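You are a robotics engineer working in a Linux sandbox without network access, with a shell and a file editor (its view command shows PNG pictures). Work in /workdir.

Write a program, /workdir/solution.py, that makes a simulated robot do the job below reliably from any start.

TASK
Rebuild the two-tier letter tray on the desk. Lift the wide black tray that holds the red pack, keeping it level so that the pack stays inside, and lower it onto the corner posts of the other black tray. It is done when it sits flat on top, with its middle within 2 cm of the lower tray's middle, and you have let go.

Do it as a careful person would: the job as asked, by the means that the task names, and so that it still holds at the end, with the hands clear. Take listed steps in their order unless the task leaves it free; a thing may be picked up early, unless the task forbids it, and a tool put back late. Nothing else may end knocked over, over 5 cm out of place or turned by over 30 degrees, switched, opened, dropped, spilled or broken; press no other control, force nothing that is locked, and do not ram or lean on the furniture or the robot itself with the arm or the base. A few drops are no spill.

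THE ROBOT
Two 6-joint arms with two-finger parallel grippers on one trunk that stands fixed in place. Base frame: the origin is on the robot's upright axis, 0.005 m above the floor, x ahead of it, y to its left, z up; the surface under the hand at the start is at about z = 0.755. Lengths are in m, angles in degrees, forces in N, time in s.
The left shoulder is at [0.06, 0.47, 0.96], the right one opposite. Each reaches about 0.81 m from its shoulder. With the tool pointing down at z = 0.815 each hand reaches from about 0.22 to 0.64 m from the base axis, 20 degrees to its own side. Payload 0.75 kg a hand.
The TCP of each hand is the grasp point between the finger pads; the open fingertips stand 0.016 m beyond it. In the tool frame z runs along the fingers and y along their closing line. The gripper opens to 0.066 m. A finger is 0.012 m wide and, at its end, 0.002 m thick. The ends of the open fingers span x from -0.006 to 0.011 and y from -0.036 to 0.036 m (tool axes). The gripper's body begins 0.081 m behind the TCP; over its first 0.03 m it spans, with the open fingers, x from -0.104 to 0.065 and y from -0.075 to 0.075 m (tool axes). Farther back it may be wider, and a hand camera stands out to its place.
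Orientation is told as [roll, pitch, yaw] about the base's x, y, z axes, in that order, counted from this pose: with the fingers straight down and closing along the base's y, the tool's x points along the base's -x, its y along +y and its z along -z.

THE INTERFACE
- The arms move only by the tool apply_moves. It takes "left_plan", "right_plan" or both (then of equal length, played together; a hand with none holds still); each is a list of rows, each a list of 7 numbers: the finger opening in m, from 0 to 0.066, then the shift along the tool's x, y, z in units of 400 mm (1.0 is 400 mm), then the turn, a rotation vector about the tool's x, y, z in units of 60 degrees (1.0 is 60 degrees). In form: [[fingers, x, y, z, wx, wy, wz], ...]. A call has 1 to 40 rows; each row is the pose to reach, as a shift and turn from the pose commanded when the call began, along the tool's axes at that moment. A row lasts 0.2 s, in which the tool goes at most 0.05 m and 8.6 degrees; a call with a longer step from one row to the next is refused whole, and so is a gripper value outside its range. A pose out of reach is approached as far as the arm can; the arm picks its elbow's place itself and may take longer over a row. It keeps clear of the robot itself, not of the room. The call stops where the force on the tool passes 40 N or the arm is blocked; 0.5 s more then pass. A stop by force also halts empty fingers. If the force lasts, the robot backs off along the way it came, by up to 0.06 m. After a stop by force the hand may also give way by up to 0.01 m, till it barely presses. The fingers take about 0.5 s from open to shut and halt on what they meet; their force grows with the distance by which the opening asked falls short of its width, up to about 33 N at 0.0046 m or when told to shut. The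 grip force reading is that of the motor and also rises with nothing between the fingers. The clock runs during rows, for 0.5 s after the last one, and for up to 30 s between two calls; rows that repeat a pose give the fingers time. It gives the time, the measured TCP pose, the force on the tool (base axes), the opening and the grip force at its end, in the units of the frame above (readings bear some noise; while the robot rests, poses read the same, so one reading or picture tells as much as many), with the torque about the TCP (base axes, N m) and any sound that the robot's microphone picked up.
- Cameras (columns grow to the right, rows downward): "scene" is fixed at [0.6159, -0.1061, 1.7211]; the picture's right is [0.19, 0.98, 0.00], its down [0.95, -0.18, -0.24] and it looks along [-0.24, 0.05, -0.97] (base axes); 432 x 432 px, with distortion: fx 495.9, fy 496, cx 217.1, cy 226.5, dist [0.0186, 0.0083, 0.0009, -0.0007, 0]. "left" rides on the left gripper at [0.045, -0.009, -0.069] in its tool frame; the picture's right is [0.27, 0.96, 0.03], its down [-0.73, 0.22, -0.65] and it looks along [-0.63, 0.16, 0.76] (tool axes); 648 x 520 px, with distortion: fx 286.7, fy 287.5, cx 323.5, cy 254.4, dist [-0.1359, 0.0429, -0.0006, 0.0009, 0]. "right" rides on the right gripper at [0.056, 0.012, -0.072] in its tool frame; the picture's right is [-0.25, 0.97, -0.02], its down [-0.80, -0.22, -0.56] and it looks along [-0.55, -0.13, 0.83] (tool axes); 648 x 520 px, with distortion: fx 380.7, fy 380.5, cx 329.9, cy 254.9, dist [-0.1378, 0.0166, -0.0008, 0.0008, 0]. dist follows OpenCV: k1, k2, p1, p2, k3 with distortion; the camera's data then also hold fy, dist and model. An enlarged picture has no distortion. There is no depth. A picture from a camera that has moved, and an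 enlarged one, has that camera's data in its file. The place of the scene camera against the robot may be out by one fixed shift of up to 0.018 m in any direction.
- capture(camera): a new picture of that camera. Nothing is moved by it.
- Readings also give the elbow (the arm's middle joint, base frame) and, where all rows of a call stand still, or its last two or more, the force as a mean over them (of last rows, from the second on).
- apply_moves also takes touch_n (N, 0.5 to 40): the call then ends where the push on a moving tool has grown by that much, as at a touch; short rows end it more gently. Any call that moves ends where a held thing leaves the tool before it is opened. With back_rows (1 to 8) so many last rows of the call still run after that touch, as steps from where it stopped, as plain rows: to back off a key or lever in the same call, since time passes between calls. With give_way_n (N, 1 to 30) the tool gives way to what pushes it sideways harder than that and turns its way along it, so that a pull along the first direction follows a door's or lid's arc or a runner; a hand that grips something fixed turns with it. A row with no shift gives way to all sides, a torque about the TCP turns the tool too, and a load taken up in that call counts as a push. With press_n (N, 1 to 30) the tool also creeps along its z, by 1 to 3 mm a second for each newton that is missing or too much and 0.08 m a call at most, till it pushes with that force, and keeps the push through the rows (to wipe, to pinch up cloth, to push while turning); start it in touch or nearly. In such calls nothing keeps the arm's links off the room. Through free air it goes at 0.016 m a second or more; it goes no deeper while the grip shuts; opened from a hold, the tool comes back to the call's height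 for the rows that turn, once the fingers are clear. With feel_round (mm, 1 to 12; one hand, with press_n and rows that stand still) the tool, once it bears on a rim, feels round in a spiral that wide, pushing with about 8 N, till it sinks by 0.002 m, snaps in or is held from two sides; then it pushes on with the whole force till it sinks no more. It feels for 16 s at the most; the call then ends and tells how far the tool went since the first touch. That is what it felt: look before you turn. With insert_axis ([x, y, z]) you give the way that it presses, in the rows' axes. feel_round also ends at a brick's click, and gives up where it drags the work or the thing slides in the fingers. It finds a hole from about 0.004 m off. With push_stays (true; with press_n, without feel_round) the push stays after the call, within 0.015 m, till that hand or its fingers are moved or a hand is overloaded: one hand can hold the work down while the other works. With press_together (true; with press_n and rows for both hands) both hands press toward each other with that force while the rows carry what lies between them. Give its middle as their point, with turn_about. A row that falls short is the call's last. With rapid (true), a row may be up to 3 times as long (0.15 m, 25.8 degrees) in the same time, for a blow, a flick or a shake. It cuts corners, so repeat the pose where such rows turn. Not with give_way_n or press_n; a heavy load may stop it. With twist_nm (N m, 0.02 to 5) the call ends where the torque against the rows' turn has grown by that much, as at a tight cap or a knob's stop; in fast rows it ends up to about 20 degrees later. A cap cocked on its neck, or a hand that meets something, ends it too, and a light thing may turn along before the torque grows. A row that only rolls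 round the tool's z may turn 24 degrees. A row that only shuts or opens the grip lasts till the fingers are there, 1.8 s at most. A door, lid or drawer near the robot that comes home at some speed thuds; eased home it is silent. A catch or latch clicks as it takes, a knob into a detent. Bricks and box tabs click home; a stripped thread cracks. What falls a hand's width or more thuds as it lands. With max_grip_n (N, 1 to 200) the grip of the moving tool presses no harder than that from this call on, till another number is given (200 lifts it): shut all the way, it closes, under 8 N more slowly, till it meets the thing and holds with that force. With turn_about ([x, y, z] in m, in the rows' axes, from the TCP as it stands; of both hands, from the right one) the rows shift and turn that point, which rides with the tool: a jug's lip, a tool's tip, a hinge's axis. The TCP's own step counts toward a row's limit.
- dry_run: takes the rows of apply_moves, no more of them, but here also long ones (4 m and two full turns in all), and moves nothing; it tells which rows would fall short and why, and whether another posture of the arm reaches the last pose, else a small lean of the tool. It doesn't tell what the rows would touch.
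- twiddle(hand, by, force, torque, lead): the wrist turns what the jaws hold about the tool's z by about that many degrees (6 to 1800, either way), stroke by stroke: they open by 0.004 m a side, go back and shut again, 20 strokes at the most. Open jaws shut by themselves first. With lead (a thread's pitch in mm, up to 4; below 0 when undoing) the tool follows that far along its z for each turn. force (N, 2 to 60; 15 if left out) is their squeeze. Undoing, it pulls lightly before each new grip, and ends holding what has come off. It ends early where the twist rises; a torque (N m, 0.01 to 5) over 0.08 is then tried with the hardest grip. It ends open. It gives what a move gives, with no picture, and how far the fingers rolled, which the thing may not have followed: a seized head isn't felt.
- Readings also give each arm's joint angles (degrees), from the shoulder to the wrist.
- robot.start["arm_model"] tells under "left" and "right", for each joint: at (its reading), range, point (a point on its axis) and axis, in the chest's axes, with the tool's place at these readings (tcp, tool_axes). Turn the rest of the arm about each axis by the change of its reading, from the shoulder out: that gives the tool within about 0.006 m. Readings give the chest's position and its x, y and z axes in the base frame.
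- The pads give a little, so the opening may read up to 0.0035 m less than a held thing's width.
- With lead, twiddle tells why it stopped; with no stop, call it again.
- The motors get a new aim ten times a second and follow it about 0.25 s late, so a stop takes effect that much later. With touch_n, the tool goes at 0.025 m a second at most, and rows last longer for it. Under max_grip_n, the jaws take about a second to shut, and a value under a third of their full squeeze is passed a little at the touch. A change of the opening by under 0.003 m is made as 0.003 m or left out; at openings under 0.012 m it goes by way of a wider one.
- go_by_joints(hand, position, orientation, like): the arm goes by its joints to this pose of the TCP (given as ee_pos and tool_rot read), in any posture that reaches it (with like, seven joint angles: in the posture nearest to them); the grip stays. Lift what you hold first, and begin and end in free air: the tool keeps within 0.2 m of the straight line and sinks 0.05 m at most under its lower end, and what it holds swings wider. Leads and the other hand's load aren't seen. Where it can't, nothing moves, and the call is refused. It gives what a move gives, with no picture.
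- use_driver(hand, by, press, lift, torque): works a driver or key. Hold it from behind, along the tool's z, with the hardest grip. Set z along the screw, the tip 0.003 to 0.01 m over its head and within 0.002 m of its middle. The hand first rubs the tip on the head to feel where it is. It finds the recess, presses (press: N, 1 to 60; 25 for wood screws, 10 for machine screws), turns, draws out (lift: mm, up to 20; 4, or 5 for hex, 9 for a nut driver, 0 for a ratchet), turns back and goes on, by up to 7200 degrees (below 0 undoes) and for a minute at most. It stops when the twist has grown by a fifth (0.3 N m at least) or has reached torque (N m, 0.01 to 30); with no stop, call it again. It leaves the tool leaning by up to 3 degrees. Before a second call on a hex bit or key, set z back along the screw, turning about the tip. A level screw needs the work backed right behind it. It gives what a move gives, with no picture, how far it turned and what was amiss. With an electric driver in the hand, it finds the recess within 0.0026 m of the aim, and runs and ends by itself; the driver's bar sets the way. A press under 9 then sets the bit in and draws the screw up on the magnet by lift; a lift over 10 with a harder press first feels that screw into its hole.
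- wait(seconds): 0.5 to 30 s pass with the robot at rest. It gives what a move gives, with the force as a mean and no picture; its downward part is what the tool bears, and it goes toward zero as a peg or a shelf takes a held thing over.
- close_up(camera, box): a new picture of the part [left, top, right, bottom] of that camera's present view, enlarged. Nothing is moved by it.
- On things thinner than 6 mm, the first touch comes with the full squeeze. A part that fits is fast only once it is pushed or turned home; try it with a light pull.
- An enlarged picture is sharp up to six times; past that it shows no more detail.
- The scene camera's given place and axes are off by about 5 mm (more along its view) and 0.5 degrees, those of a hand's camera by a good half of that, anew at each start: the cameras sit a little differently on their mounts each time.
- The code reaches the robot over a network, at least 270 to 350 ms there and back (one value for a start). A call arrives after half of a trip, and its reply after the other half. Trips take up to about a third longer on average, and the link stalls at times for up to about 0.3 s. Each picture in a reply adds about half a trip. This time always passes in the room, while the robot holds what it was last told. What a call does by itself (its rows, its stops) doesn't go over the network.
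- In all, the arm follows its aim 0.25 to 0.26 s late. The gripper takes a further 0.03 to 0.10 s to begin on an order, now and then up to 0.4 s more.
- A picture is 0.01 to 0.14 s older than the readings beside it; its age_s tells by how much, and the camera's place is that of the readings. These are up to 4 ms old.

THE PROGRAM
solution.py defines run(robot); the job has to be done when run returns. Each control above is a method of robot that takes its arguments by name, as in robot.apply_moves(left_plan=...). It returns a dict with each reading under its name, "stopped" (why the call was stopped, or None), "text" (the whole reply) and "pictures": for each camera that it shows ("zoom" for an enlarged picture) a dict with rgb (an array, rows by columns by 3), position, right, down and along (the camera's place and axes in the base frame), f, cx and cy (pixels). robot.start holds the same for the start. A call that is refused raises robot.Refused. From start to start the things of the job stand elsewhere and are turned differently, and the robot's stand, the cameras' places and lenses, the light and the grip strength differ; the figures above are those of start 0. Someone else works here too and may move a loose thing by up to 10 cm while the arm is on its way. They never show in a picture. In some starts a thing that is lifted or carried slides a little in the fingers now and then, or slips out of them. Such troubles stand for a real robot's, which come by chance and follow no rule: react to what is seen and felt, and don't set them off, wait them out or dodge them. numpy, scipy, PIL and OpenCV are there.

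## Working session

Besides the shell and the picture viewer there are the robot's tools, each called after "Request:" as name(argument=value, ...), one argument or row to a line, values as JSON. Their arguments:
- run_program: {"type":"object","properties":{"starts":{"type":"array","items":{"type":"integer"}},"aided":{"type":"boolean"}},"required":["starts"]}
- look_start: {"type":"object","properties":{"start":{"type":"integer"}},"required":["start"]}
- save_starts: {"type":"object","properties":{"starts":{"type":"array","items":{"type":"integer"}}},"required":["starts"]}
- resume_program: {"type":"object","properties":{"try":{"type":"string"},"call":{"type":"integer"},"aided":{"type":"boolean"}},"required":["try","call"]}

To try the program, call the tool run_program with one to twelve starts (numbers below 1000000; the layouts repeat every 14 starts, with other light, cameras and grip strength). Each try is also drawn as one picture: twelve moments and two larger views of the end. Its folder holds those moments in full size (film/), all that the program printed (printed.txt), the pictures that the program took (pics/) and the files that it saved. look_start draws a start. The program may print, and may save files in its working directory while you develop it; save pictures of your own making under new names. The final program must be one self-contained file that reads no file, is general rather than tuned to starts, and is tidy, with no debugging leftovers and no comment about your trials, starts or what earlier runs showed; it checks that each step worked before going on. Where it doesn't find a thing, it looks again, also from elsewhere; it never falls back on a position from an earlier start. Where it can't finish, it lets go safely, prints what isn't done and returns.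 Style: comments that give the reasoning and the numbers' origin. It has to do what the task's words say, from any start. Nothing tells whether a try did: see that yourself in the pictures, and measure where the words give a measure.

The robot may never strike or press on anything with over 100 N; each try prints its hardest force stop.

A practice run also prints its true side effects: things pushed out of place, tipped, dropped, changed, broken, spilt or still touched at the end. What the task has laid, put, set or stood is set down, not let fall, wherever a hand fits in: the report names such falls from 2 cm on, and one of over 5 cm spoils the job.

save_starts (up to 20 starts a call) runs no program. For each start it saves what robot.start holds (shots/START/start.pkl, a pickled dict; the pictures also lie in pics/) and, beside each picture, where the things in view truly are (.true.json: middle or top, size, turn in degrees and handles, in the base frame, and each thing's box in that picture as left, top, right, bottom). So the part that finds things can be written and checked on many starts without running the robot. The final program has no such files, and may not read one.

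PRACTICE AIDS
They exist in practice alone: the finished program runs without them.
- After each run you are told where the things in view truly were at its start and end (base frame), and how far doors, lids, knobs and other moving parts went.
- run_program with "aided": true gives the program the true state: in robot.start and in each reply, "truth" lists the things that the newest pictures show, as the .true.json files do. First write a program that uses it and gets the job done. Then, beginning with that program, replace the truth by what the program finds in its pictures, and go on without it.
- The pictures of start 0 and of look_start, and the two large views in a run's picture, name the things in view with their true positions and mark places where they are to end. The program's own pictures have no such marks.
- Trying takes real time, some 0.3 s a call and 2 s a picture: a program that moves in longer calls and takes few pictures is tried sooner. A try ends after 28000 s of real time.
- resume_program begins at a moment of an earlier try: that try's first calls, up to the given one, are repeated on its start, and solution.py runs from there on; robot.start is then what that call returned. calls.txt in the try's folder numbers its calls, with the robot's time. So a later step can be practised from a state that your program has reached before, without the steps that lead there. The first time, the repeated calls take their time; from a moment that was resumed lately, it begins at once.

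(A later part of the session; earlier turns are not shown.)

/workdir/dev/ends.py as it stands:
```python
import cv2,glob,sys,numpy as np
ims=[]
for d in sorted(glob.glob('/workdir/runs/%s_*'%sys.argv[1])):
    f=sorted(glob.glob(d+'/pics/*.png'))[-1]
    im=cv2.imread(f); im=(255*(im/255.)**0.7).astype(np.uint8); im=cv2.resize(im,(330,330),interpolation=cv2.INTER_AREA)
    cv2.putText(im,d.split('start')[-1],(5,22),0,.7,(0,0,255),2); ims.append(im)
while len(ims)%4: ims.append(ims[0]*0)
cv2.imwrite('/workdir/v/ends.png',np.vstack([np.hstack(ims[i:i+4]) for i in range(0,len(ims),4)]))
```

Request:
run_program(
  starts=[1400,1415,1430,1445,1460,1475,1490,1505,1520,1535,1550,1565],
)

```text
start 1400: the program ran to its end; ended at 148 s after 115 calls; force stops 0; side effects: none; picture: runs/025_start1400/film.png
truly, at the start (base frame, m): upper letter tray middle [0.536, -0.27, 0.785], turned 3.0 degrees; lower letter tray middle [0.454, 0.06, 0.785], turned -84.0 degrees; order form middle [0.454, 0.06, 0.758], its own corners [[0.364, -0.098, 0.758], [0.573, -0.077, 0.759], [0.543, 0.219, 0.759], [0.334, 0.197, 0.758]], 100% lying open; memory stick pack middle [0.501, -0.252, 0.768], turned 13.0 degrees; HDMI cable box middle [0.721, 0.075, 0.895], turned 100.0 degrees; HDMI cable box middle [0.751, 0.081, 0.895], turned 100.0 degrees; cable display middle [0.792, 0.086, 0.914], turned 100.0 degrees; HDMI cable box middle [0.782, 0.086, 0.895], turned 100.0 degrees
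truly, at the end (base frame, m): upper letter tray middle [0.454, 0.06, 0.845], turned -84.0 degrees; lower letter tray middle [0.454, 0.06, 0.785], turned -84.0 degrees
Done: the trays are stacked, the pack inside.

start 1415: the program ran to its end; ended at 161 s after 126 calls; force stops 0; side effects: none; picture: runs/025_start1415/film.png
truly, at the start (base frame, m): upper letter tray middle [0.57, -0.324, 0.786], turned 2.0 degrees; lower letter tray middle [0.478, -0.032, 0.786], turned -177.0 degrees; order form middle [0.478, -0.032, 0.759], its own corners [[0.324, 0.065, 0.759], [0.335, -0.145, 0.759], [0.632, -0.13, 0.759], [0.621, 0.08, 0.759]], 100% lying open; memory stick pack middle [0.535, -0.306, 0.768], turned 12.0 degrees; prepaid card middle [0.733, -0.074, 0.756], turned 15.0 degrees; HDMI cable box middle [0.784, 0.084, 0.887], turned 73.0 degrees
truly, at the end (base frame, m): upper letter tray middle [0.479, -0.032, 0.846], turned -177.0 degrees; lower letter tray middle [0.478, -0.032, 0.786], turned -177.0 degrees
Done: the trays are stacked, the pack inside.

start 1430: the program ran to its end; ended at 142 s after 107 calls; force stops 0; side effects: none; picture: runs/025_start1430/film.png
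truly, at the start (base frame, m): upper letter tray middle [0.551, -0.334, 0.795], turned 5.0 degrees; lower letter tray middle [0.461, 0.027, 0.795], turned -82.0 degrees; order form middle [0.461, 0.027, 0.768], its own corners [[0.378, -0.134, 0.768], [0.586, -0.105, 0.769], [0.544, 0.189, 0.769], [0.336, 0.16, 0.768]], 100% lying open; memory stick pack middle [0.515, -0.317, 0.778], turned 15.0 degrees; HDMI cable box middle [0.677, 0.13, 0.9], turned 88.0 degrees
truly, at the end (base frame, m): upper letter tray middle [0.462, 0.03, 0.855], turned -82.0 degrees; lower letter tray middle [0.461, 0.027, 0.795], turned -82.0 degrees; computer mouse middle [0.443, -0.721, 0.784], turned -77.0 degrees
Done: the trays are stacked, the pack inside.

start 1445: the program ran to its end; ended at 186 s after 142 calls; force stops 0; side effects: none; picture: runs/025_start1445/film.png
truly, at the start (base frame, m): upper letter tray middle [0.451, -0.064, 0.795], turned -1.0 degrees; lower letter tray middle [0.523, 0.195, 0.795], turned -3.0 degrees; memory stick pack middle [0.417, -0.043, 0.777], turned 9.0 degrees; order form middle [0.523, 0.195, 0.768], its own corners [[0.665, 0.082, 0.768], [0.677, 0.291, 0.769], [0.381, 0.309, 0.769], [0.368, 0.1, 0.768]], 100% lying open
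truly, at the end (base frame, m): upper letter tray middle [0.522, 0.194, 0.855], turned -4.0 degrees; lower letter tray middle [0.523, 0.195, 0.795], turned -3.0 degrees; computer mouse middle [0.401, -0.604, 0.784], turned -63.0 degrees; memory stick pack middle [0.49, 0.216, 0.837], turned 6.0 degrees
Done: the trays are stacked, the pack inside.

start 1460: the program ran to its end; ended at 121 s after 96 calls; force stops 0; side effects: none; picture: runs/025_start1460/film.png
truly, at the start (base frame, m): upper letter tray middle [0.403, -0.318, 0.787], turned -6.0 degrees; lower letter tray middle [0.477, -0.034, 0.787], turned -19.0 degrees; order form middle [0.477, -0.034, 0.761], its own corners [[0.583, -0.181, 0.76], [0.651, 0.017, 0.761], [0.37, 0.113, 0.761], [0.302, -0.086, 0.76]], 100% lying open; memory stick pack middle [0.371, -0.295, 0.77], turned 4.0 degrees; payment leaflet middle [0.72, -0.504, 0.758], its own corners [[0.875, -0.599, 0.757], [0.861, -0.389, 0.757], [0.565, -0.41, 0.758], [0.579, -0.619, 0.758]], 100% lying open; prepaid card middle [0.696, -0.206, 0.758], turned -4.0 degrees; cable display middle [0.81, -0.071, 0.908], turned 87.0 degrees
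truly, at the end (base frame, m): upper letter tray middle [0.475, -0.034, 0.847], turned -18.0 degrees; lower letter tray middle [0.477, -0.034, 0.787], turned -19.0 degrees
Done: the trays are stacked, the pack inside.

start 1475: the program ran to its end; ended at 231 s after 174 calls; force stops 0; side effects: none; picture: runs/025_start1475/film.png
truly, at the start (base frame, m): upper letter tray middle [0.475, -0.246, 0.797], turned 1.0 degrees; lower letter tray middle [0.454, 0.09, 0.797], turned -179.0 degrees; order form middle [0.454, 0.09, 0.771], its own corners [[0.304, 0.193, 0.77], [0.307, -0.017, 0.771], [0.604, -0.012, 0.771], [0.601, 0.198, 0.77]], 100% lying open; memory stick pack middle [0.441, -0.227, 0.78], turned 11.0 degrees; HDMI cable box middle [0.737, 0.068, 0.898], turned 91.0 degrees
truly, at the end (base frame, m): upper letter tray middle [0.454, 0.094, 0.857], turned -179.0 degrees; lower letter tray middle [0.454, 0.09, 0.797], turned -179.0 degrees; computer mouse middle [0.433, -0.748, 0.787], turned -69.0 degrees
Done: the trays are stacked, the pack inside.

start 1490: the program ran to its end; ended at 136 s after 114 calls; force stops 0; side effects: none; picture: runs/025_start1490/film.png
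truly, at the start (base frame, m): upper letter tray middle [0.507, -0.317, 0.784], turned -4.0 degrees; lower letter tray middle [0.51, 0.048, 0.783], turned 85.0 degrees; memory stick pack middle [0.475, -0.295, 0.766], turned 6.0 degrees; order form middle [0.51, 0.048, 0.757], its own corners [[0.628, 0.186, 0.757], [0.419, 0.205, 0.757], [0.392, -0.09, 0.757], [0.601, -0.11, 0.757]], 100% lying open; HDMI cable box middle [0.691, 0.056, 0.892], turned 84.0 degrees
truly, at the end (base frame, m): upper letter tray middle [0.512, 0.05, 0.843], turned 85.0 degrees; lower letter tray middle [0.51, 0.048, 0.783], turned 85.0 degrees; computer mouse middle [0.374, -0.748, 0.772], turned -40.0 degrees
Done: the trays are stacked, the pack inside.

start 1505: the program ran to its end; ended at 191 s after 154 calls; force stops 0; side effects: none; picture: runs/025_start1505/film.png
truly, at the start (base frame, m): upper letter tray middle [0.484, -0.175, 0.788], turned 4.0 degrees; lower letter tray middle [0.466, 0.132, 0.788], turned -5.0 degrees; order form middle [0.466, 0.132, 0.762], its own corners [[0.604, 0.013, 0.761], [0.623, 0.223, 0.762], [0.328, 0.25, 0.762], [0.309, 0.041, 0.761]], 100% lying open; memory stick pack middle [0.449, -0.157, 0.771], turned 14.0 degrees; prepaid card middle [0.694, 0.032, 0.759], turned 90.0 degrees; cable display middle [0.807, 0.196, 0.904], turned 99.0 degrees
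truly, at the end (base frame, m): upper letter tray middle [0.467, 0.13, 0.848], turned -5.0 degrees; lower letter tray middle [0.466, 0.132, 0.788], turned -5.0 degrees; computer mouse middle [0.458, -0.648, 0.777], turned -96.0 degrees; memory stick pack middle [0.437, 0.162, 0.831], turned 5.0 degrees
Backing off: the right arm was stopped: stopped in row 8 (right hand): the held thing left the tool; the commanded pose is now the measured one.
Done: the trays are stacked, the pack inside.

start 1520: the program ran to its end; ended at 131 s after 107 calls; force stops 0; side effects: none; picture: runs/025_start1520/film.png
truly, at the start (base frame, m): upper letter tray middle [0.469, -0.224, 0.782], turned 4.0 degrees; lower letter tray middle [0.425, 0.095, 0.782], turned -81.0 degrees; memory stick pack middle [0.434, -0.206, 0.764], turned 14.0 degrees; order form middle [0.425, 0.095, 0.755], its own corners [[0.346, -0.069, 0.755], [0.553, -0.034, 0.756], [0.504, 0.259, 0.756], [0.297, 0.224, 0.755]], 100% lying open; HDMI cable box middle [0.674, 0.164, 0.879], turned 89.0 degrees; HDMI cable box middle [0.702, 0.164, 0.879], turned 89.0 degrees; HDMI cable box middle [0.729, 0.163, 0.879], turned 89.0 degrees; cable display middle [0.738, 0.161, 0.908], turned 89.0 degrees; prepaid card middle [0.664, -0.005, 0.752], turned 8.0 degrees; HDMI cable box middle [0.757, 0.163, 0.879], turned 89.0 degrees
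truly, at the end (base frame, m): upper letter tray middle [0.426, 0.095, 0.842], turned -81.0 degrees; lower letter tray middle [0.425, 0.095, 0.782], turned -81.0 degrees; computer mouse middle [0.416, -0.738, 0.771], turned -92.0 degrees
Done: the trays are stacked, the pack inside.

start 1535: the program ran to its end; ended at 128 s after 106 calls; force stops 0; side effects: none; picture: runs/025_start1535/film.png
truly, at the start (base frame, m): upper letter tray middle [0.505, -0.249, 0.781], turned 2.0 degrees; lower letter tray middle [0.467, 0.058, 0.78], turned 91.0 degrees; order form middle [0.467, 0.058, 0.754], its own corners [[0.57, 0.209, 0.754], [0.36, 0.205, 0.754], [0.365, -0.092, 0.754], [0.575, -0.088, 0.754]], 100% lying open; memory stick pack middle [0.471, -0.23, 0.763], turned 12.0 degrees; HDMI cable box middle [0.758, 0.097, 0.886], turned 80.0 degrees
truly, at the end (base frame, m): upper letter tray middle [0.467, 0.058, 0.84], turned 91.0 degrees; lower letter tray middle [0.467, 0.058, 0.78], turned 91.0 degrees
Done: the trays are stacked, the pack inside.

start 1550: the program ran to its end; ended at 174 s after 132 calls; force stops 0; side effects: none; picture: runs/025_start1550/film.png
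truly, at the start (base frame, m): upper letter tray middle [0.462, -0.177, 0.796], turned 6.0 degrees; lower letter tray middle [0.435, 0.13, 0.796], turned -2.0 degrees; memory stick pack middle [0.426, -0.161, 0.778], turned 16.0 degrees; order form middle [0.435, 0.13, 0.769], its own corners [[0.58, 0.02, 0.769], [0.587, 0.229, 0.769], [0.29, 0.239, 0.77], [0.283, 0.03, 0.769]], 100% lying open
truly, at the end (base frame, m): upper letter tray middle [0.435, 0.129, 0.856], turned -2.0 degrees; lower letter tray middle [0.435, 0.13, 0.796], turned -2.0 degrees; memory stick pack middle [0.402, 0.15, 0.838], turned 8.0 degrees
Done: the trays are stacked, the pack inside.

start 1565: the program ran to its end; ended at 231 s after 183 calls; force stops 0; side effects: none; picture: runs/025_start1565/film.png
truly, at the start (base frame, m): upper letter tray middle [0.508, -0.051, 0.79], turned -1.0 degrees; lower letter tray middle [0.529, 0.26, 0.79], turned -5.0 degrees; laptop lid middle [0.487, -0.847, 0.86], turned to 72.0 degrees (shut 0.0, open 110.0); computer mouse middle [0.478, -0.515, 0.778], turned -57.0 degrees; laptop middle [0.434, -0.834, 0.769], turned -104.0 degrees; order form middle [0.529, 0.26, 0.763], its own corners [[0.667, 0.141, 0.763], [0.687, 0.35, 0.763], [0.391, 0.378, 0.763], [0.371, 0.169, 0.763]], 100% lying open; monitor middle [0.648, -0.814, 1.005], turned -127.0 degrees; cordless handset middle [0.693, -0.598, 0.852], turned -104.0 degrees; phone cradle middle [0.693, -0.598, 0.78], turned -104.0 degrees; memory stick pack middle [0.474, -0.03, 0.772], turned 9.0 degrees; HDMI cable box middle [0.806, 0.312, 0.893], turned 79.0 degrees
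truly, at the end (base frame, m): upper letter tray middle [0.529, 0.261, 0.85], turned -5.0 degrees; lower letter tray middle [0.529, 0.26, 0.79], turned -5.0 degrees; computer mouse middle [0.478, -0.515, 0.778], turned -57.0 degrees; memory stick pack middle [0.501, 0.25, 0.832], turned 5.0 degrees
truly, parts that move: laptop lid turns from 0 (shut) to 110 (open) degrees: 72 at the start, 72 to 72 on the way, 72 at the end
Backing off: the left arm was stopped: stopped in row 11 (left hand): the held thing left the tool; the commanded pose is now the measured one.
Done: the trays are stacked, the pack inside.
```

Request:
run_program(
  starts=[1580,1595,28001,42003,56005,70006,84007,98009,112010,126011,140012,154013],
)

```text
start 1580: the program ran to its end; ended at 158 s after 130 calls; force stops 0; side effects: none; picture: runs/026_start1580/film.png
truly, at the start (base frame, m): upper letter tray middle [0.444, -0.212, 0.784], turned -4.0 degrees; lower letter tray middle [0.491, 0.113, 0.784], turned -4.0 degrees; memory stick pack middle [0.411, -0.19, 0.767], turned 6.0 degrees; order form middle [0.491, 0.113, 0.758], its own corners [[0.632, -0.002, 0.757], [0.647, 0.207, 0.758], [0.351, 0.229, 0.758], [0.335, 0.019, 0.757]], 100% lying open; HDMI cable box middle [0.722, 0.043, 0.877], turned 77.0 degrees
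truly, at the end (base frame, m): upper letter tray middle [0.492, 0.113, 0.844], turned -4.0 degrees; lower letter tray middle [0.491, 0.113, 0.784], turned -4.0 degrees
Done: the trays are stacked, the pack inside.

start 1595: the program ran to its end; ended at 127 s after 100 calls; force stops 0; side effects: none; picture: runs/026_start1595/film.png
truly, at the start (base frame, m): upper letter tray middle [0.471, -0.369, 0.783], turned -7.0 degrees; lower letter tray middle [0.467, -0.029, 0.782], turned -90.0 degrees; order form middle [0.467, -0.029, 0.756], its own corners [[0.362, -0.177, 0.756], [0.572, -0.178, 0.756], [0.573, 0.119, 0.756], [0.363, 0.12, 0.756]], 100% lying open; memory stick pack middle [0.44, -0.345, 0.765], turned 3.0 degrees; HDMI cable box middle [0.689, -0.016, 0.883], turned 83.0 degrees; HDMI cable box middle [0.718, -0.02, 0.883], turned 83.0 degrees; payment leaflet middle [0.661, -0.471, 0.753], its own corners [[0.815, -0.568, 0.753], [0.804, -0.358, 0.753], [0.507, -0.374, 0.753], [0.518, -0.584, 0.753]], 100% lying open; cable display middle [0.757, -0.028, 0.915], turned 83.0 degrees; prepaid card middle [0.643, -0.18, 0.753], turned 99.0 degrees; HDMI cable box middle [0.748, -0.024, 0.883], turned 83.0 degrees; HDMI cable box middle [0.778, -0.028, 0.883], turned 83.0 degrees
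truly, at the end (base frame, m): upper letter tray middle [0.468, -0.027, 0.842], turned -90.0 degrees; lower letter tray middle [0.467, -0.029, 0.782], turned -90.0 degrees
Done: the trays are stacked, the pack inside.

start 28001: the program ran to its end; ended at 164 s after 131 calls; force stops 0; side effects: none; picture: runs/026_start28001/film.png
truly, at the start (base frame, m): upper letter tray middle [0.57, -0.324, 0.786], turned 2.0 degrees; lower letter tray middle [0.478, -0.032, 0.786], turned -177.0 degrees; order form middle [0.478, -0.032, 0.759], its own corners [[0.324, 0.065, 0.759], [0.335, -0.145, 0.759], [0.632, -0.13, 0.759], [0.621, 0.08, 0.759]], 100% lying open; memory stick pack middle [0.535, -0.306, 0.768], turned 12.0 degrees; computer mouse middle [0.476, -0.768, 0.774], turned -89.0 degrees; HDMI cable box middle [0.784, 0.084, 0.887], turned 73.0 degrees
truly, at the end (base frame, m): upper letter tray middle [0.48, -0.032, 0.846], turned -177.0 degrees; lower letter tray middle [0.478, -0.032, 0.786], turned -177.0 degrees
Done: the trays are stacked, the pack inside.

start 42003: the program ran to its end; ended at 184 s after 138 calls; force stops 0; side effects: none; picture: runs/026_start42003/film.png
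truly, at the start (base frame, m): upper letter tray middle [0.451, -0.064, 0.795], turned -1.0 degrees; lower letter tray middle [0.523, 0.195, 0.795], turned -3.0 degrees; memory stick pack middle [0.417, -0.043, 0.777], turned 9.0 degrees; order form middle [0.523, 0.195, 0.768], its own corners [[0.665, 0.082, 0.768], [0.677, 0.291, 0.769], [0.381, 0.309, 0.769], [0.368, 0.1, 0.768]], 100% lying open
truly, at the end (base frame, m): upper letter tray middle [0.523, 0.195, 0.855], turned -3.0 degrees; lower letter tray middle [0.523, 0.195, 0.795], turned -3.0 degrees; computer mouse middle [0.401, -0.604, 0.784], turned -63.0 degrees; memory stick pack middle [0.492, 0.226, 0.837], turned 6.0 degrees
Backing off: the right arm was stopped: stopped in row 8 (right hand): the held thing left the tool; the commanded pose is now the measured one.
Done: the trays are stacked, the pack inside.

start 56005: the program ran to its end; ended at 208 s after 166 calls; force stops 0; side effects: none; picture: runs/026_start56005/film.png
truly, at the start (base frame, m): upper letter tray middle [0.475, -0.246, 0.797], turned 1.0 degrees; lower letter tray middle [0.454, 0.09, 0.797], turned -179.0 degrees; memory stick pack middle [0.441, -0.227, 0.78], turned 11.0 degrees; order form middle [0.454, 0.09, 0.771], its own corners [[0.304, 0.193, 0.77], [0.307, -0.017, 0.771], [0.604, -0.012, 0.771], [0.601, 0.198, 0.77]], 100% lying open
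truly, at the end (base frame, m): upper letter tray middle [0.455, 0.089, 0.857], turned -179.0 degrees; lower letter tray middle [0.454, 0.09, 0.797], turned -179.0 degrees; computer mouse middle [0.433, -0.748, 0.787], turned -69.0 degrees
Done: the trays are stacked, the pack inside.

start 70006: the program ran to its end; ended at 193 s after 148 calls; force stops 0; side effects: none; picture: runs/026_start70006/film.png
truly, at the start (base frame, m): upper letter tray middle [0.507, -0.317, 0.784], turned -4.0 degrees; lower letter tray middle [0.51, 0.048, 0.783], turned 85.0 degrees; order form middle [0.51, 0.048, 0.757], its own corners [[0.628, 0.186, 0.757], [0.419, 0.205, 0.757], [0.392, -0.09, 0.757], [0.601, -0.11, 0.757]], 100% lying open; memory stick pack middle [0.475, -0.295, 0.766], turned 6.0 degrees; HDMI cable box middle [0.691, 0.056, 0.892], turned 84.0 degrees; HDMI cable box middle [0.722, 0.053, 0.892], turned 84.0 degrees; cable display middle [0.761, 0.047, 0.91], turned 84.0 degrees; HDMI cable box middle [0.752, 0.05, 0.892], turned 84.0 degrees; prepaid card middle [0.696, -0.095, 0.754], turned 45.0 degrees; HDMI cable box middle [0.783, 0.047, 0.892], turned 84.0 degrees
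truly, at the end (base frame, m): upper letter tray middle [0.51, 0.048, 0.843], turned 85.0 degrees; lower letter tray middle [0.51, 0.048, 0.783], turned 85.0 degrees; computer mouse middle [0.374, -0.748, 0.772], turned -40.0 degrees
Backing off: the right arm was stopped: stopped in row 7 (right hand): the held thing left the tool; the commanded pose is now the measured one.
Done: the trays are stacked, the pack inside.

start 84007: the program ran to its end; ended at 159 s after 133 calls; force stops 0; side effects: none; picture: runs/026_start84007/film.png
truly, at the start (base frame, m): upper letter tray middle [0.484, -0.175, 0.788], turned 4.0 degrees; lower letter tray middle [0.466, 0.132, 0.788], turned -5.0 degrees; order form middle [0.466, 0.132, 0.762], its own corners [[0.604, 0.013, 0.761], [0.623, 0.223, 0.762], [0.328, 0.25, 0.762], [0.309, 0.041, 0.761]], 100% lying open; memory stick pack middle [0.449, -0.157, 0.771], turned 14.0 degrees; HDMI cable box middle [0.745, 0.189, 0.886], turned 99.0 degrees; prepaid card middle [0.694, 0.032, 0.759], turned 90.0 degrees; HDMI cable box middle [0.772, 0.193, 0.886], turned 99.0 degrees; cable display middle [0.807, 0.196, 0.904], turned 99.0 degrees; HDMI cable box middle [0.799, 0.197, 0.886], turned 99.0 degrees
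truly, at the end (base frame, m): upper letter tray middle [0.466, 0.131, 0.848], turned -5.0 degrees; lower letter tray middle [0.466, 0.132, 0.788], turned -5.0 degrees; computer mouse middle [0.458, -0.648, 0.777], turned -96.0 degrees; memory stick pack middle [0.434, 0.154, 0.831], turned 5.0 degrees
Done: the trays are stacked, the pack inside.

start 98009: the program ran to its end; ended at 132 s after 107 calls; force stops 0; side effects: none; picture: runs/026_start98009/film.png
truly, at the start (base frame, m): upper letter tray middle [0.505, -0.25, 0.781], turned 2.0 degrees; lower letter tray middle [0.467, 0.058, 0.78], turned 91.0 degrees; memory stick pack middle [0.471, -0.23, 0.763], turned 12.0 degrees; order form middle [0.467, 0.058, 0.754], its own corners [[0.57, 0.208, 0.754], [0.36, 0.205, 0.754], [0.365, -0.092, 0.754], [0.575, -0.088, 0.754]], 100% lying open
truly, at the end (base frame, m): upper letter tray middle [0.467, 0.059, 0.84], turned 91.0 degrees; lower letter tray middle [0.467, 0.058, 0.78], turned 91.0 degrees
Done: the trays are stacked, the pack inside.

start 112010: the program ran to its end; ended at 157 s after 125 calls; force stops 0; side effects: none; picture: runs/026_start112010/film.png
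truly, at the start (base frame, m): upper letter tray middle [0.462, -0.177, 0.796], turned 6.0 degrees; lower letter tray middle [0.435, 0.13, 0.796], turned -2.0 degrees; memory stick pack middle [0.426, -0.161, 0.778], turned 16.0 degrees; order form middle [0.435, 0.13, 0.769], its own corners [[0.58, 0.02, 0.769], [0.587, 0.229, 0.769], [0.29, 0.239, 0.77], [0.283, 0.03, 0.769]], 100% lying open
truly, at the end (base frame, m): upper letter tray middle [0.435, 0.128, 0.856], turned -2.0 degrees; lower letter tray middle [0.435, 0.13, 0.796], turned -2.0 degrees; memory stick pack middle [0.402, 0.149, 0.838], turned 8.0 degrees
Done: the trays are stacked, the pack inside.

start 126011: the program ran to its end; ended at 179 s after 127 calls; force stops 0; side effects: none; picture: runs/026_start126011/film.png
truly, at the start (base frame, m): upper letter tray middle [0.508, -0.051, 0.79], turned -1.0 degrees; lower letter tray middle [0.529, 0.26, 0.79], turned -5.0 degrees; memory stick pack middle [0.474, -0.03, 0.772], turned 9.0 degrees; order form middle [0.529, 0.26, 0.763], its own corners [[0.667, 0.141, 0.763], [0.687, 0.35, 0.763], [0.391, 0.378, 0.763], [0.371, 0.169, 0.763]], 100% lying open; HDMI cable box middle [0.806, 0.312, 0.893], turned 79.0 degrees; HDMI cable box middle [0.835, 0.307, 0.893], turned 79.0 degrees
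truly, at the end (base frame, m): upper letter tray middle [0.528, 0.264, 0.85], turned -6.0 degrees; lower letter tray middle [0.528, 0.264, 0.79], turned -6.0 degrees; computer mouse middle [0.478, -0.515, 0.778], turned -57.0 degrees; memory stick pack middle [0.498, 0.296, 0.832], turned 5.0 degrees
Backing off: the tray has slid too far in the fingers.
Done: the trays are stacked, the pack inside.

start 140012: the program ran to its end; ended at 158 s after 128 calls; force stops 0; side effects: none; picture: runs/026_start140012/film.png
truly, at the start (base frame, m): upper letter tray middle [0.444, -0.212, 0.784], turned -4.0 degrees; lower letter tray middle [0.491, 0.113, 0.784], turned -4.0 degrees; memory stick pack middle [0.411, -0.19, 0.767], turned 6.0 degrees; order form middle [0.491, 0.113, 0.758], its own corners [[0.632, -0.002, 0.757], [0.647, 0.207, 0.758], [0.351, 0.229, 0.758], [0.335, 0.019, 0.757]], 100% lying open; HDMI cable box middle [0.722, 0.043, 0.877], turned 77.0 degrees; prepaid card middle [0.682, -0.096, 0.755], turned 94.0 degrees; HDMI cable box middle [0.749, 0.037, 0.877], turned 77.0 degrees
truly, at the end (base frame, m): upper letter tray middle [0.492, 0.113, 0.844], turned -4.0 degrees; lower letter tray middle [0.491, 0.113, 0.784], turned -4.0 degrees
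Done: the trays are stacked, the pack inside.

start 154013: the program ran to its end; ended at 140 s after 106 calls; force stops 0; side effects: none; picture: runs/026_start154013/film.png
truly, at the start (base frame, m): upper letter tray middle [0.471, -0.369, 0.783], turned -7.0 degrees; lower letter tray middle [0.467, -0.029, 0.782], turned -90.0 degrees; order form middle [0.467, -0.029, 0.756], its own corners [[0.362, -0.177, 0.756], [0.572, -0.178, 0.756], [0.573, 0.119, 0.756], [0.363, 0.12, 0.756]], 100% lying open; memory stick pack middle [0.44, -0.345, 0.765], turned 3.0 degrees; HDMI cable box middle [0.689, -0.016, 0.883], turned 83.0 degrees; HDMI cable box middle [0.718, -0.02, 0.883], turned 83.0 degrees; cable display middle [0.757, -0.028, 0.915], turned 83.0 degrees; prepaid card middle [0.643, -0.18, 0.753], turned 99.0 degrees; HDMI cable box middle [0.748, -0.024, 0.883], turned 83.0 degrees; HDMI cable box middle [0.778, -0.028, 0.883], turned 83.0 degrees
truly, at the end (base frame, m): upper letter tray middle [0.468, -0.03, 0.842], turned -90.0 degrees; lower letter tray middle [0.467, -0.029, 0.782], turned -90.0 degrees
Done: the trays are stacked, the pack inside.
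```

```bash
cd /workdir && ls runs | tail -30 && for d in runs/025_* runs/026_*; do cmp solution.py $d/solution.py || echo DIFF $d; done; python3 dev/ends.py 025 && cp v/ends.png v/ends025.png; python3 dev/ends.py 026 && cp v/ends.png v/ends026.png; ls -la v/ends02*.png
```

```text
024_start211
024_start215
024_start217
024_start219
024_start221
024_start224
025_start1400
025_start1415
025_start1430
025_start1445
025_start1460
025_start1475
025_start1490
025_start1505
025_start1520
025_start1535
025_start1550
025_start1565
026_start112010
026_start126011
026_start140012
026_start154013
026_start1580
026_start1595
026_start28001
026_start42003
026_start56005
026_start70006
026_start84007
026_start98009
-rw-r--r-- 1 agent agent 1922730 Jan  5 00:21 v/ends025.png
-rw-r--r-- 1 agent agent 1943663 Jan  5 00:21 v/ends026.png
```

View /workdir/v/ends025.png

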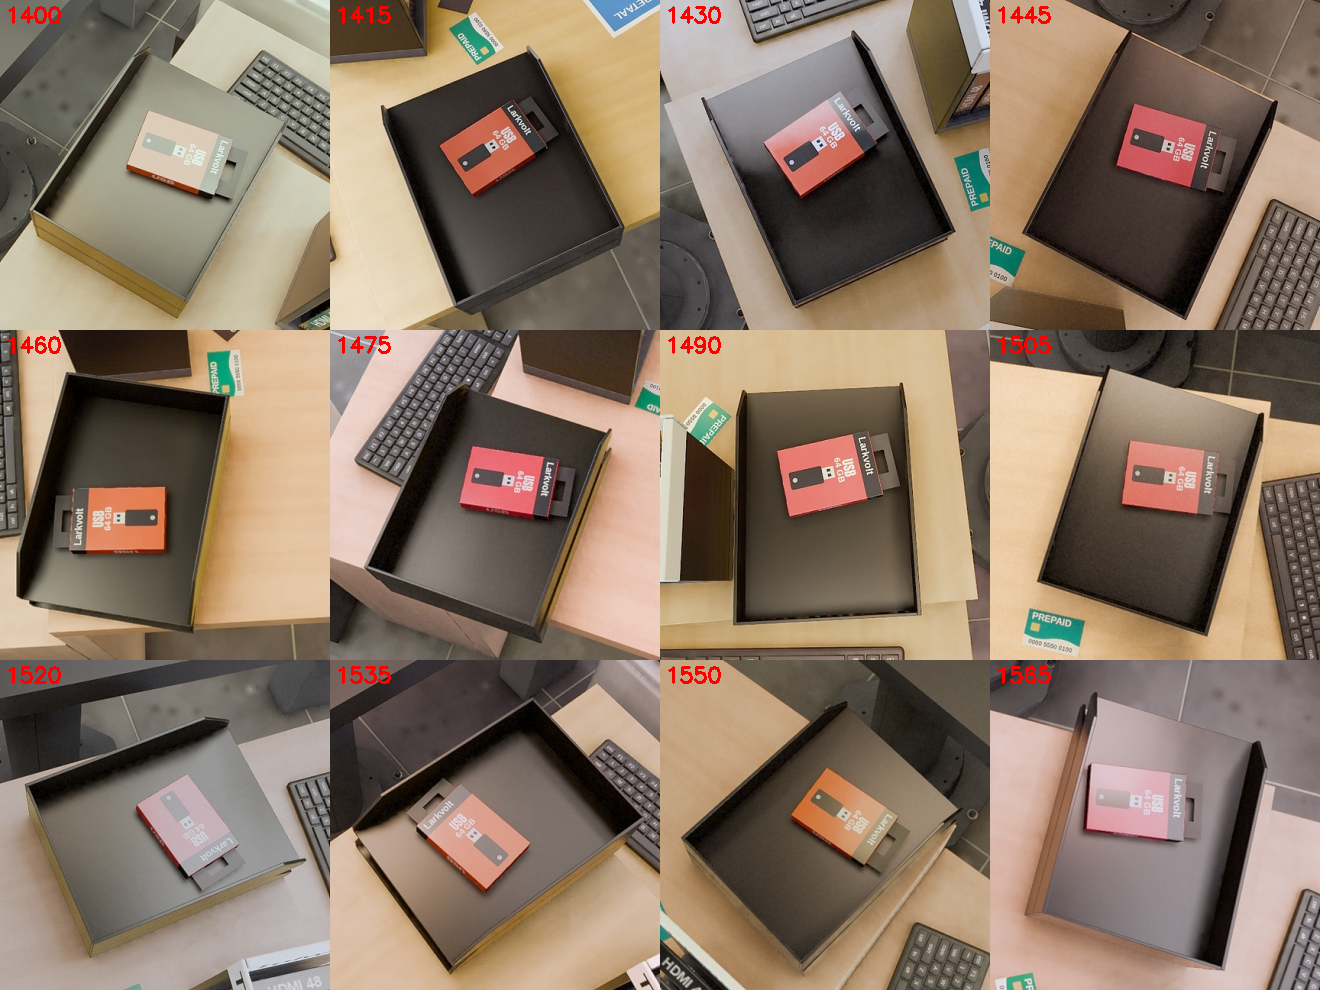

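View /workdir/v/ends026.png

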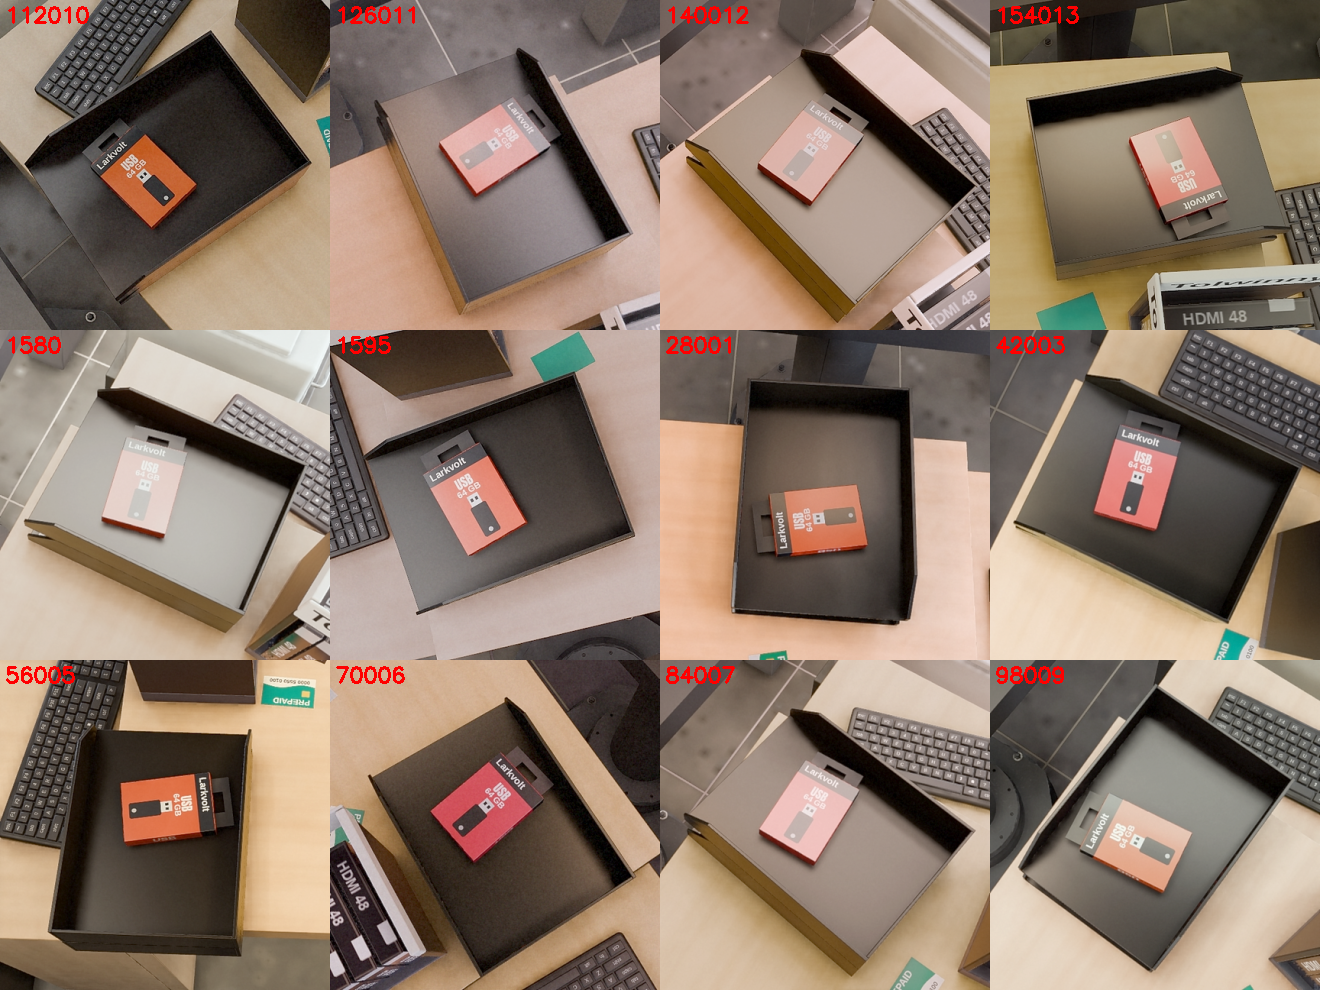

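```bash
cd /workdir && python3 -m py_compile solution.py && echo OK; grep -n -i -E "open\(|imread|imwrite|pickle|truth|\.save|dbg|debug|start [0-9]|trial|earlier run" solution.py; sed -n 1,40p solution.py; for d in runs/025_* runs/026_*; do echo "$d: $(tail -1 $d/printed.txt)"; done
```

```text
OK
420:            trial = settle(random.normal(size=(tries, 6)) @ np.linalg.cholesky(scatter).T, widths)
426:            trial = settle(best[1] + give[piece] * miss[:, None], [1.4, 0.7])
427:        best = max(best, trial, key=lambda result: result[0])
"""Rebuilds the two-tier letter tray: sets the tray with the red pack on the other one.

1. The hands draw back, and a model of the tray is fitted to the edges in close-ups of the
   scene camera, once for each tray. The upper tray is the one that holds the red pack.
2. A grip and a level route are planned. Where one hand does not reach all the way with
   ease, the other one takes the tray over.
3. The hand looks at the tray with its own camera, which ties its readings to the scene
   camera, and pinches a side wall abreast of the centre of mass.
4. The tray is lifted and carried in short stages. After each, the camera checks how it
   hangs in the hand, and that the lower tray has not been moved.
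5. It is lined up, lowered till it rests, and let go. The hands withdraw, and the stack
   is measured.

Where a step fails, the hands put down what they hold and withdraw, and the job begins
again from what is then seen.
"""

import contextlib
import copy
import itertools

import cv2
import numpy as np
from scipy import ndimage, optimize
from scipy.spatial.transform import Rotation

# ---------------------------------------------------------------------------
# Poses: 4 x 4 matrices; lengths in m, angles in degrees.
# ---------------------------------------------------------------------------


def pose(at=(0, 0, 0), turn=(0, 0, 0)):
    """The pose at a place, turned by a rotation vector."""
    T = np.eye(4)
    T[:3, :3] = cv2.Rodrigues(np.radians(np.asarray(turn, float)))[0]
    T[:3, 3] = at
    return T


def about(axis, angle):
runs/025_start1400: Done: the trays are stacked, the pack inside.
runs/025_start1415: Done: the trays are stacked, the pack inside.
runs/025_start1430: Done: the trays are stacked, the pack inside.
runs/025_start1445: Done: the trays are stacked, the pack inside.
runs/025_start1460: Done: the trays are stacked, the pack inside.
runs/025_start1475: Done: the trays are stacked, the pack inside.
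runs/025_start1490: Done: the trays are stacked, the pack inside.
runs/025_start1505: Done: the trays are stacked, the pack inside.
runs/025_start1520: Done: the trays are stacked, the pack inside.
runs/025_start1535: Done: the trays are stacked, the pack inside.
runs/025_start1550: Done: the trays are stacked, the pack inside.
runs/025_start1565: Done: the trays are stacked, the pack inside.
runs/026_start112010: Done: the trays are stacked, the pack inside.
runs/026_start126011: Done: the trays are stacked, the pack inside.
runs/026_start140012: Done: the trays are stacked, the pack inside.
runs/026_start154013: Done: the trays are stacked, the pack inside.
runs/026_start1580: Done: the trays are stacked, the pack inside.
runs/026_start1595: Done: the trays are stacked, the pack inside.
runs/026_start28001: Done: the trays are stacked, the pack inside.
runs/026_start42003: Done: the trays are stacked, the pack inside.
runs/026_start56005: Done: the trays are stacked, the pack inside.
runs/026_start70006: Done: the trays are stacked, the pack inside.
runs/026_start84007: Done: the trays are stacked, the pack inside.
runs/026_start98009: Done: the trays are stacked, the pack inside.
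```

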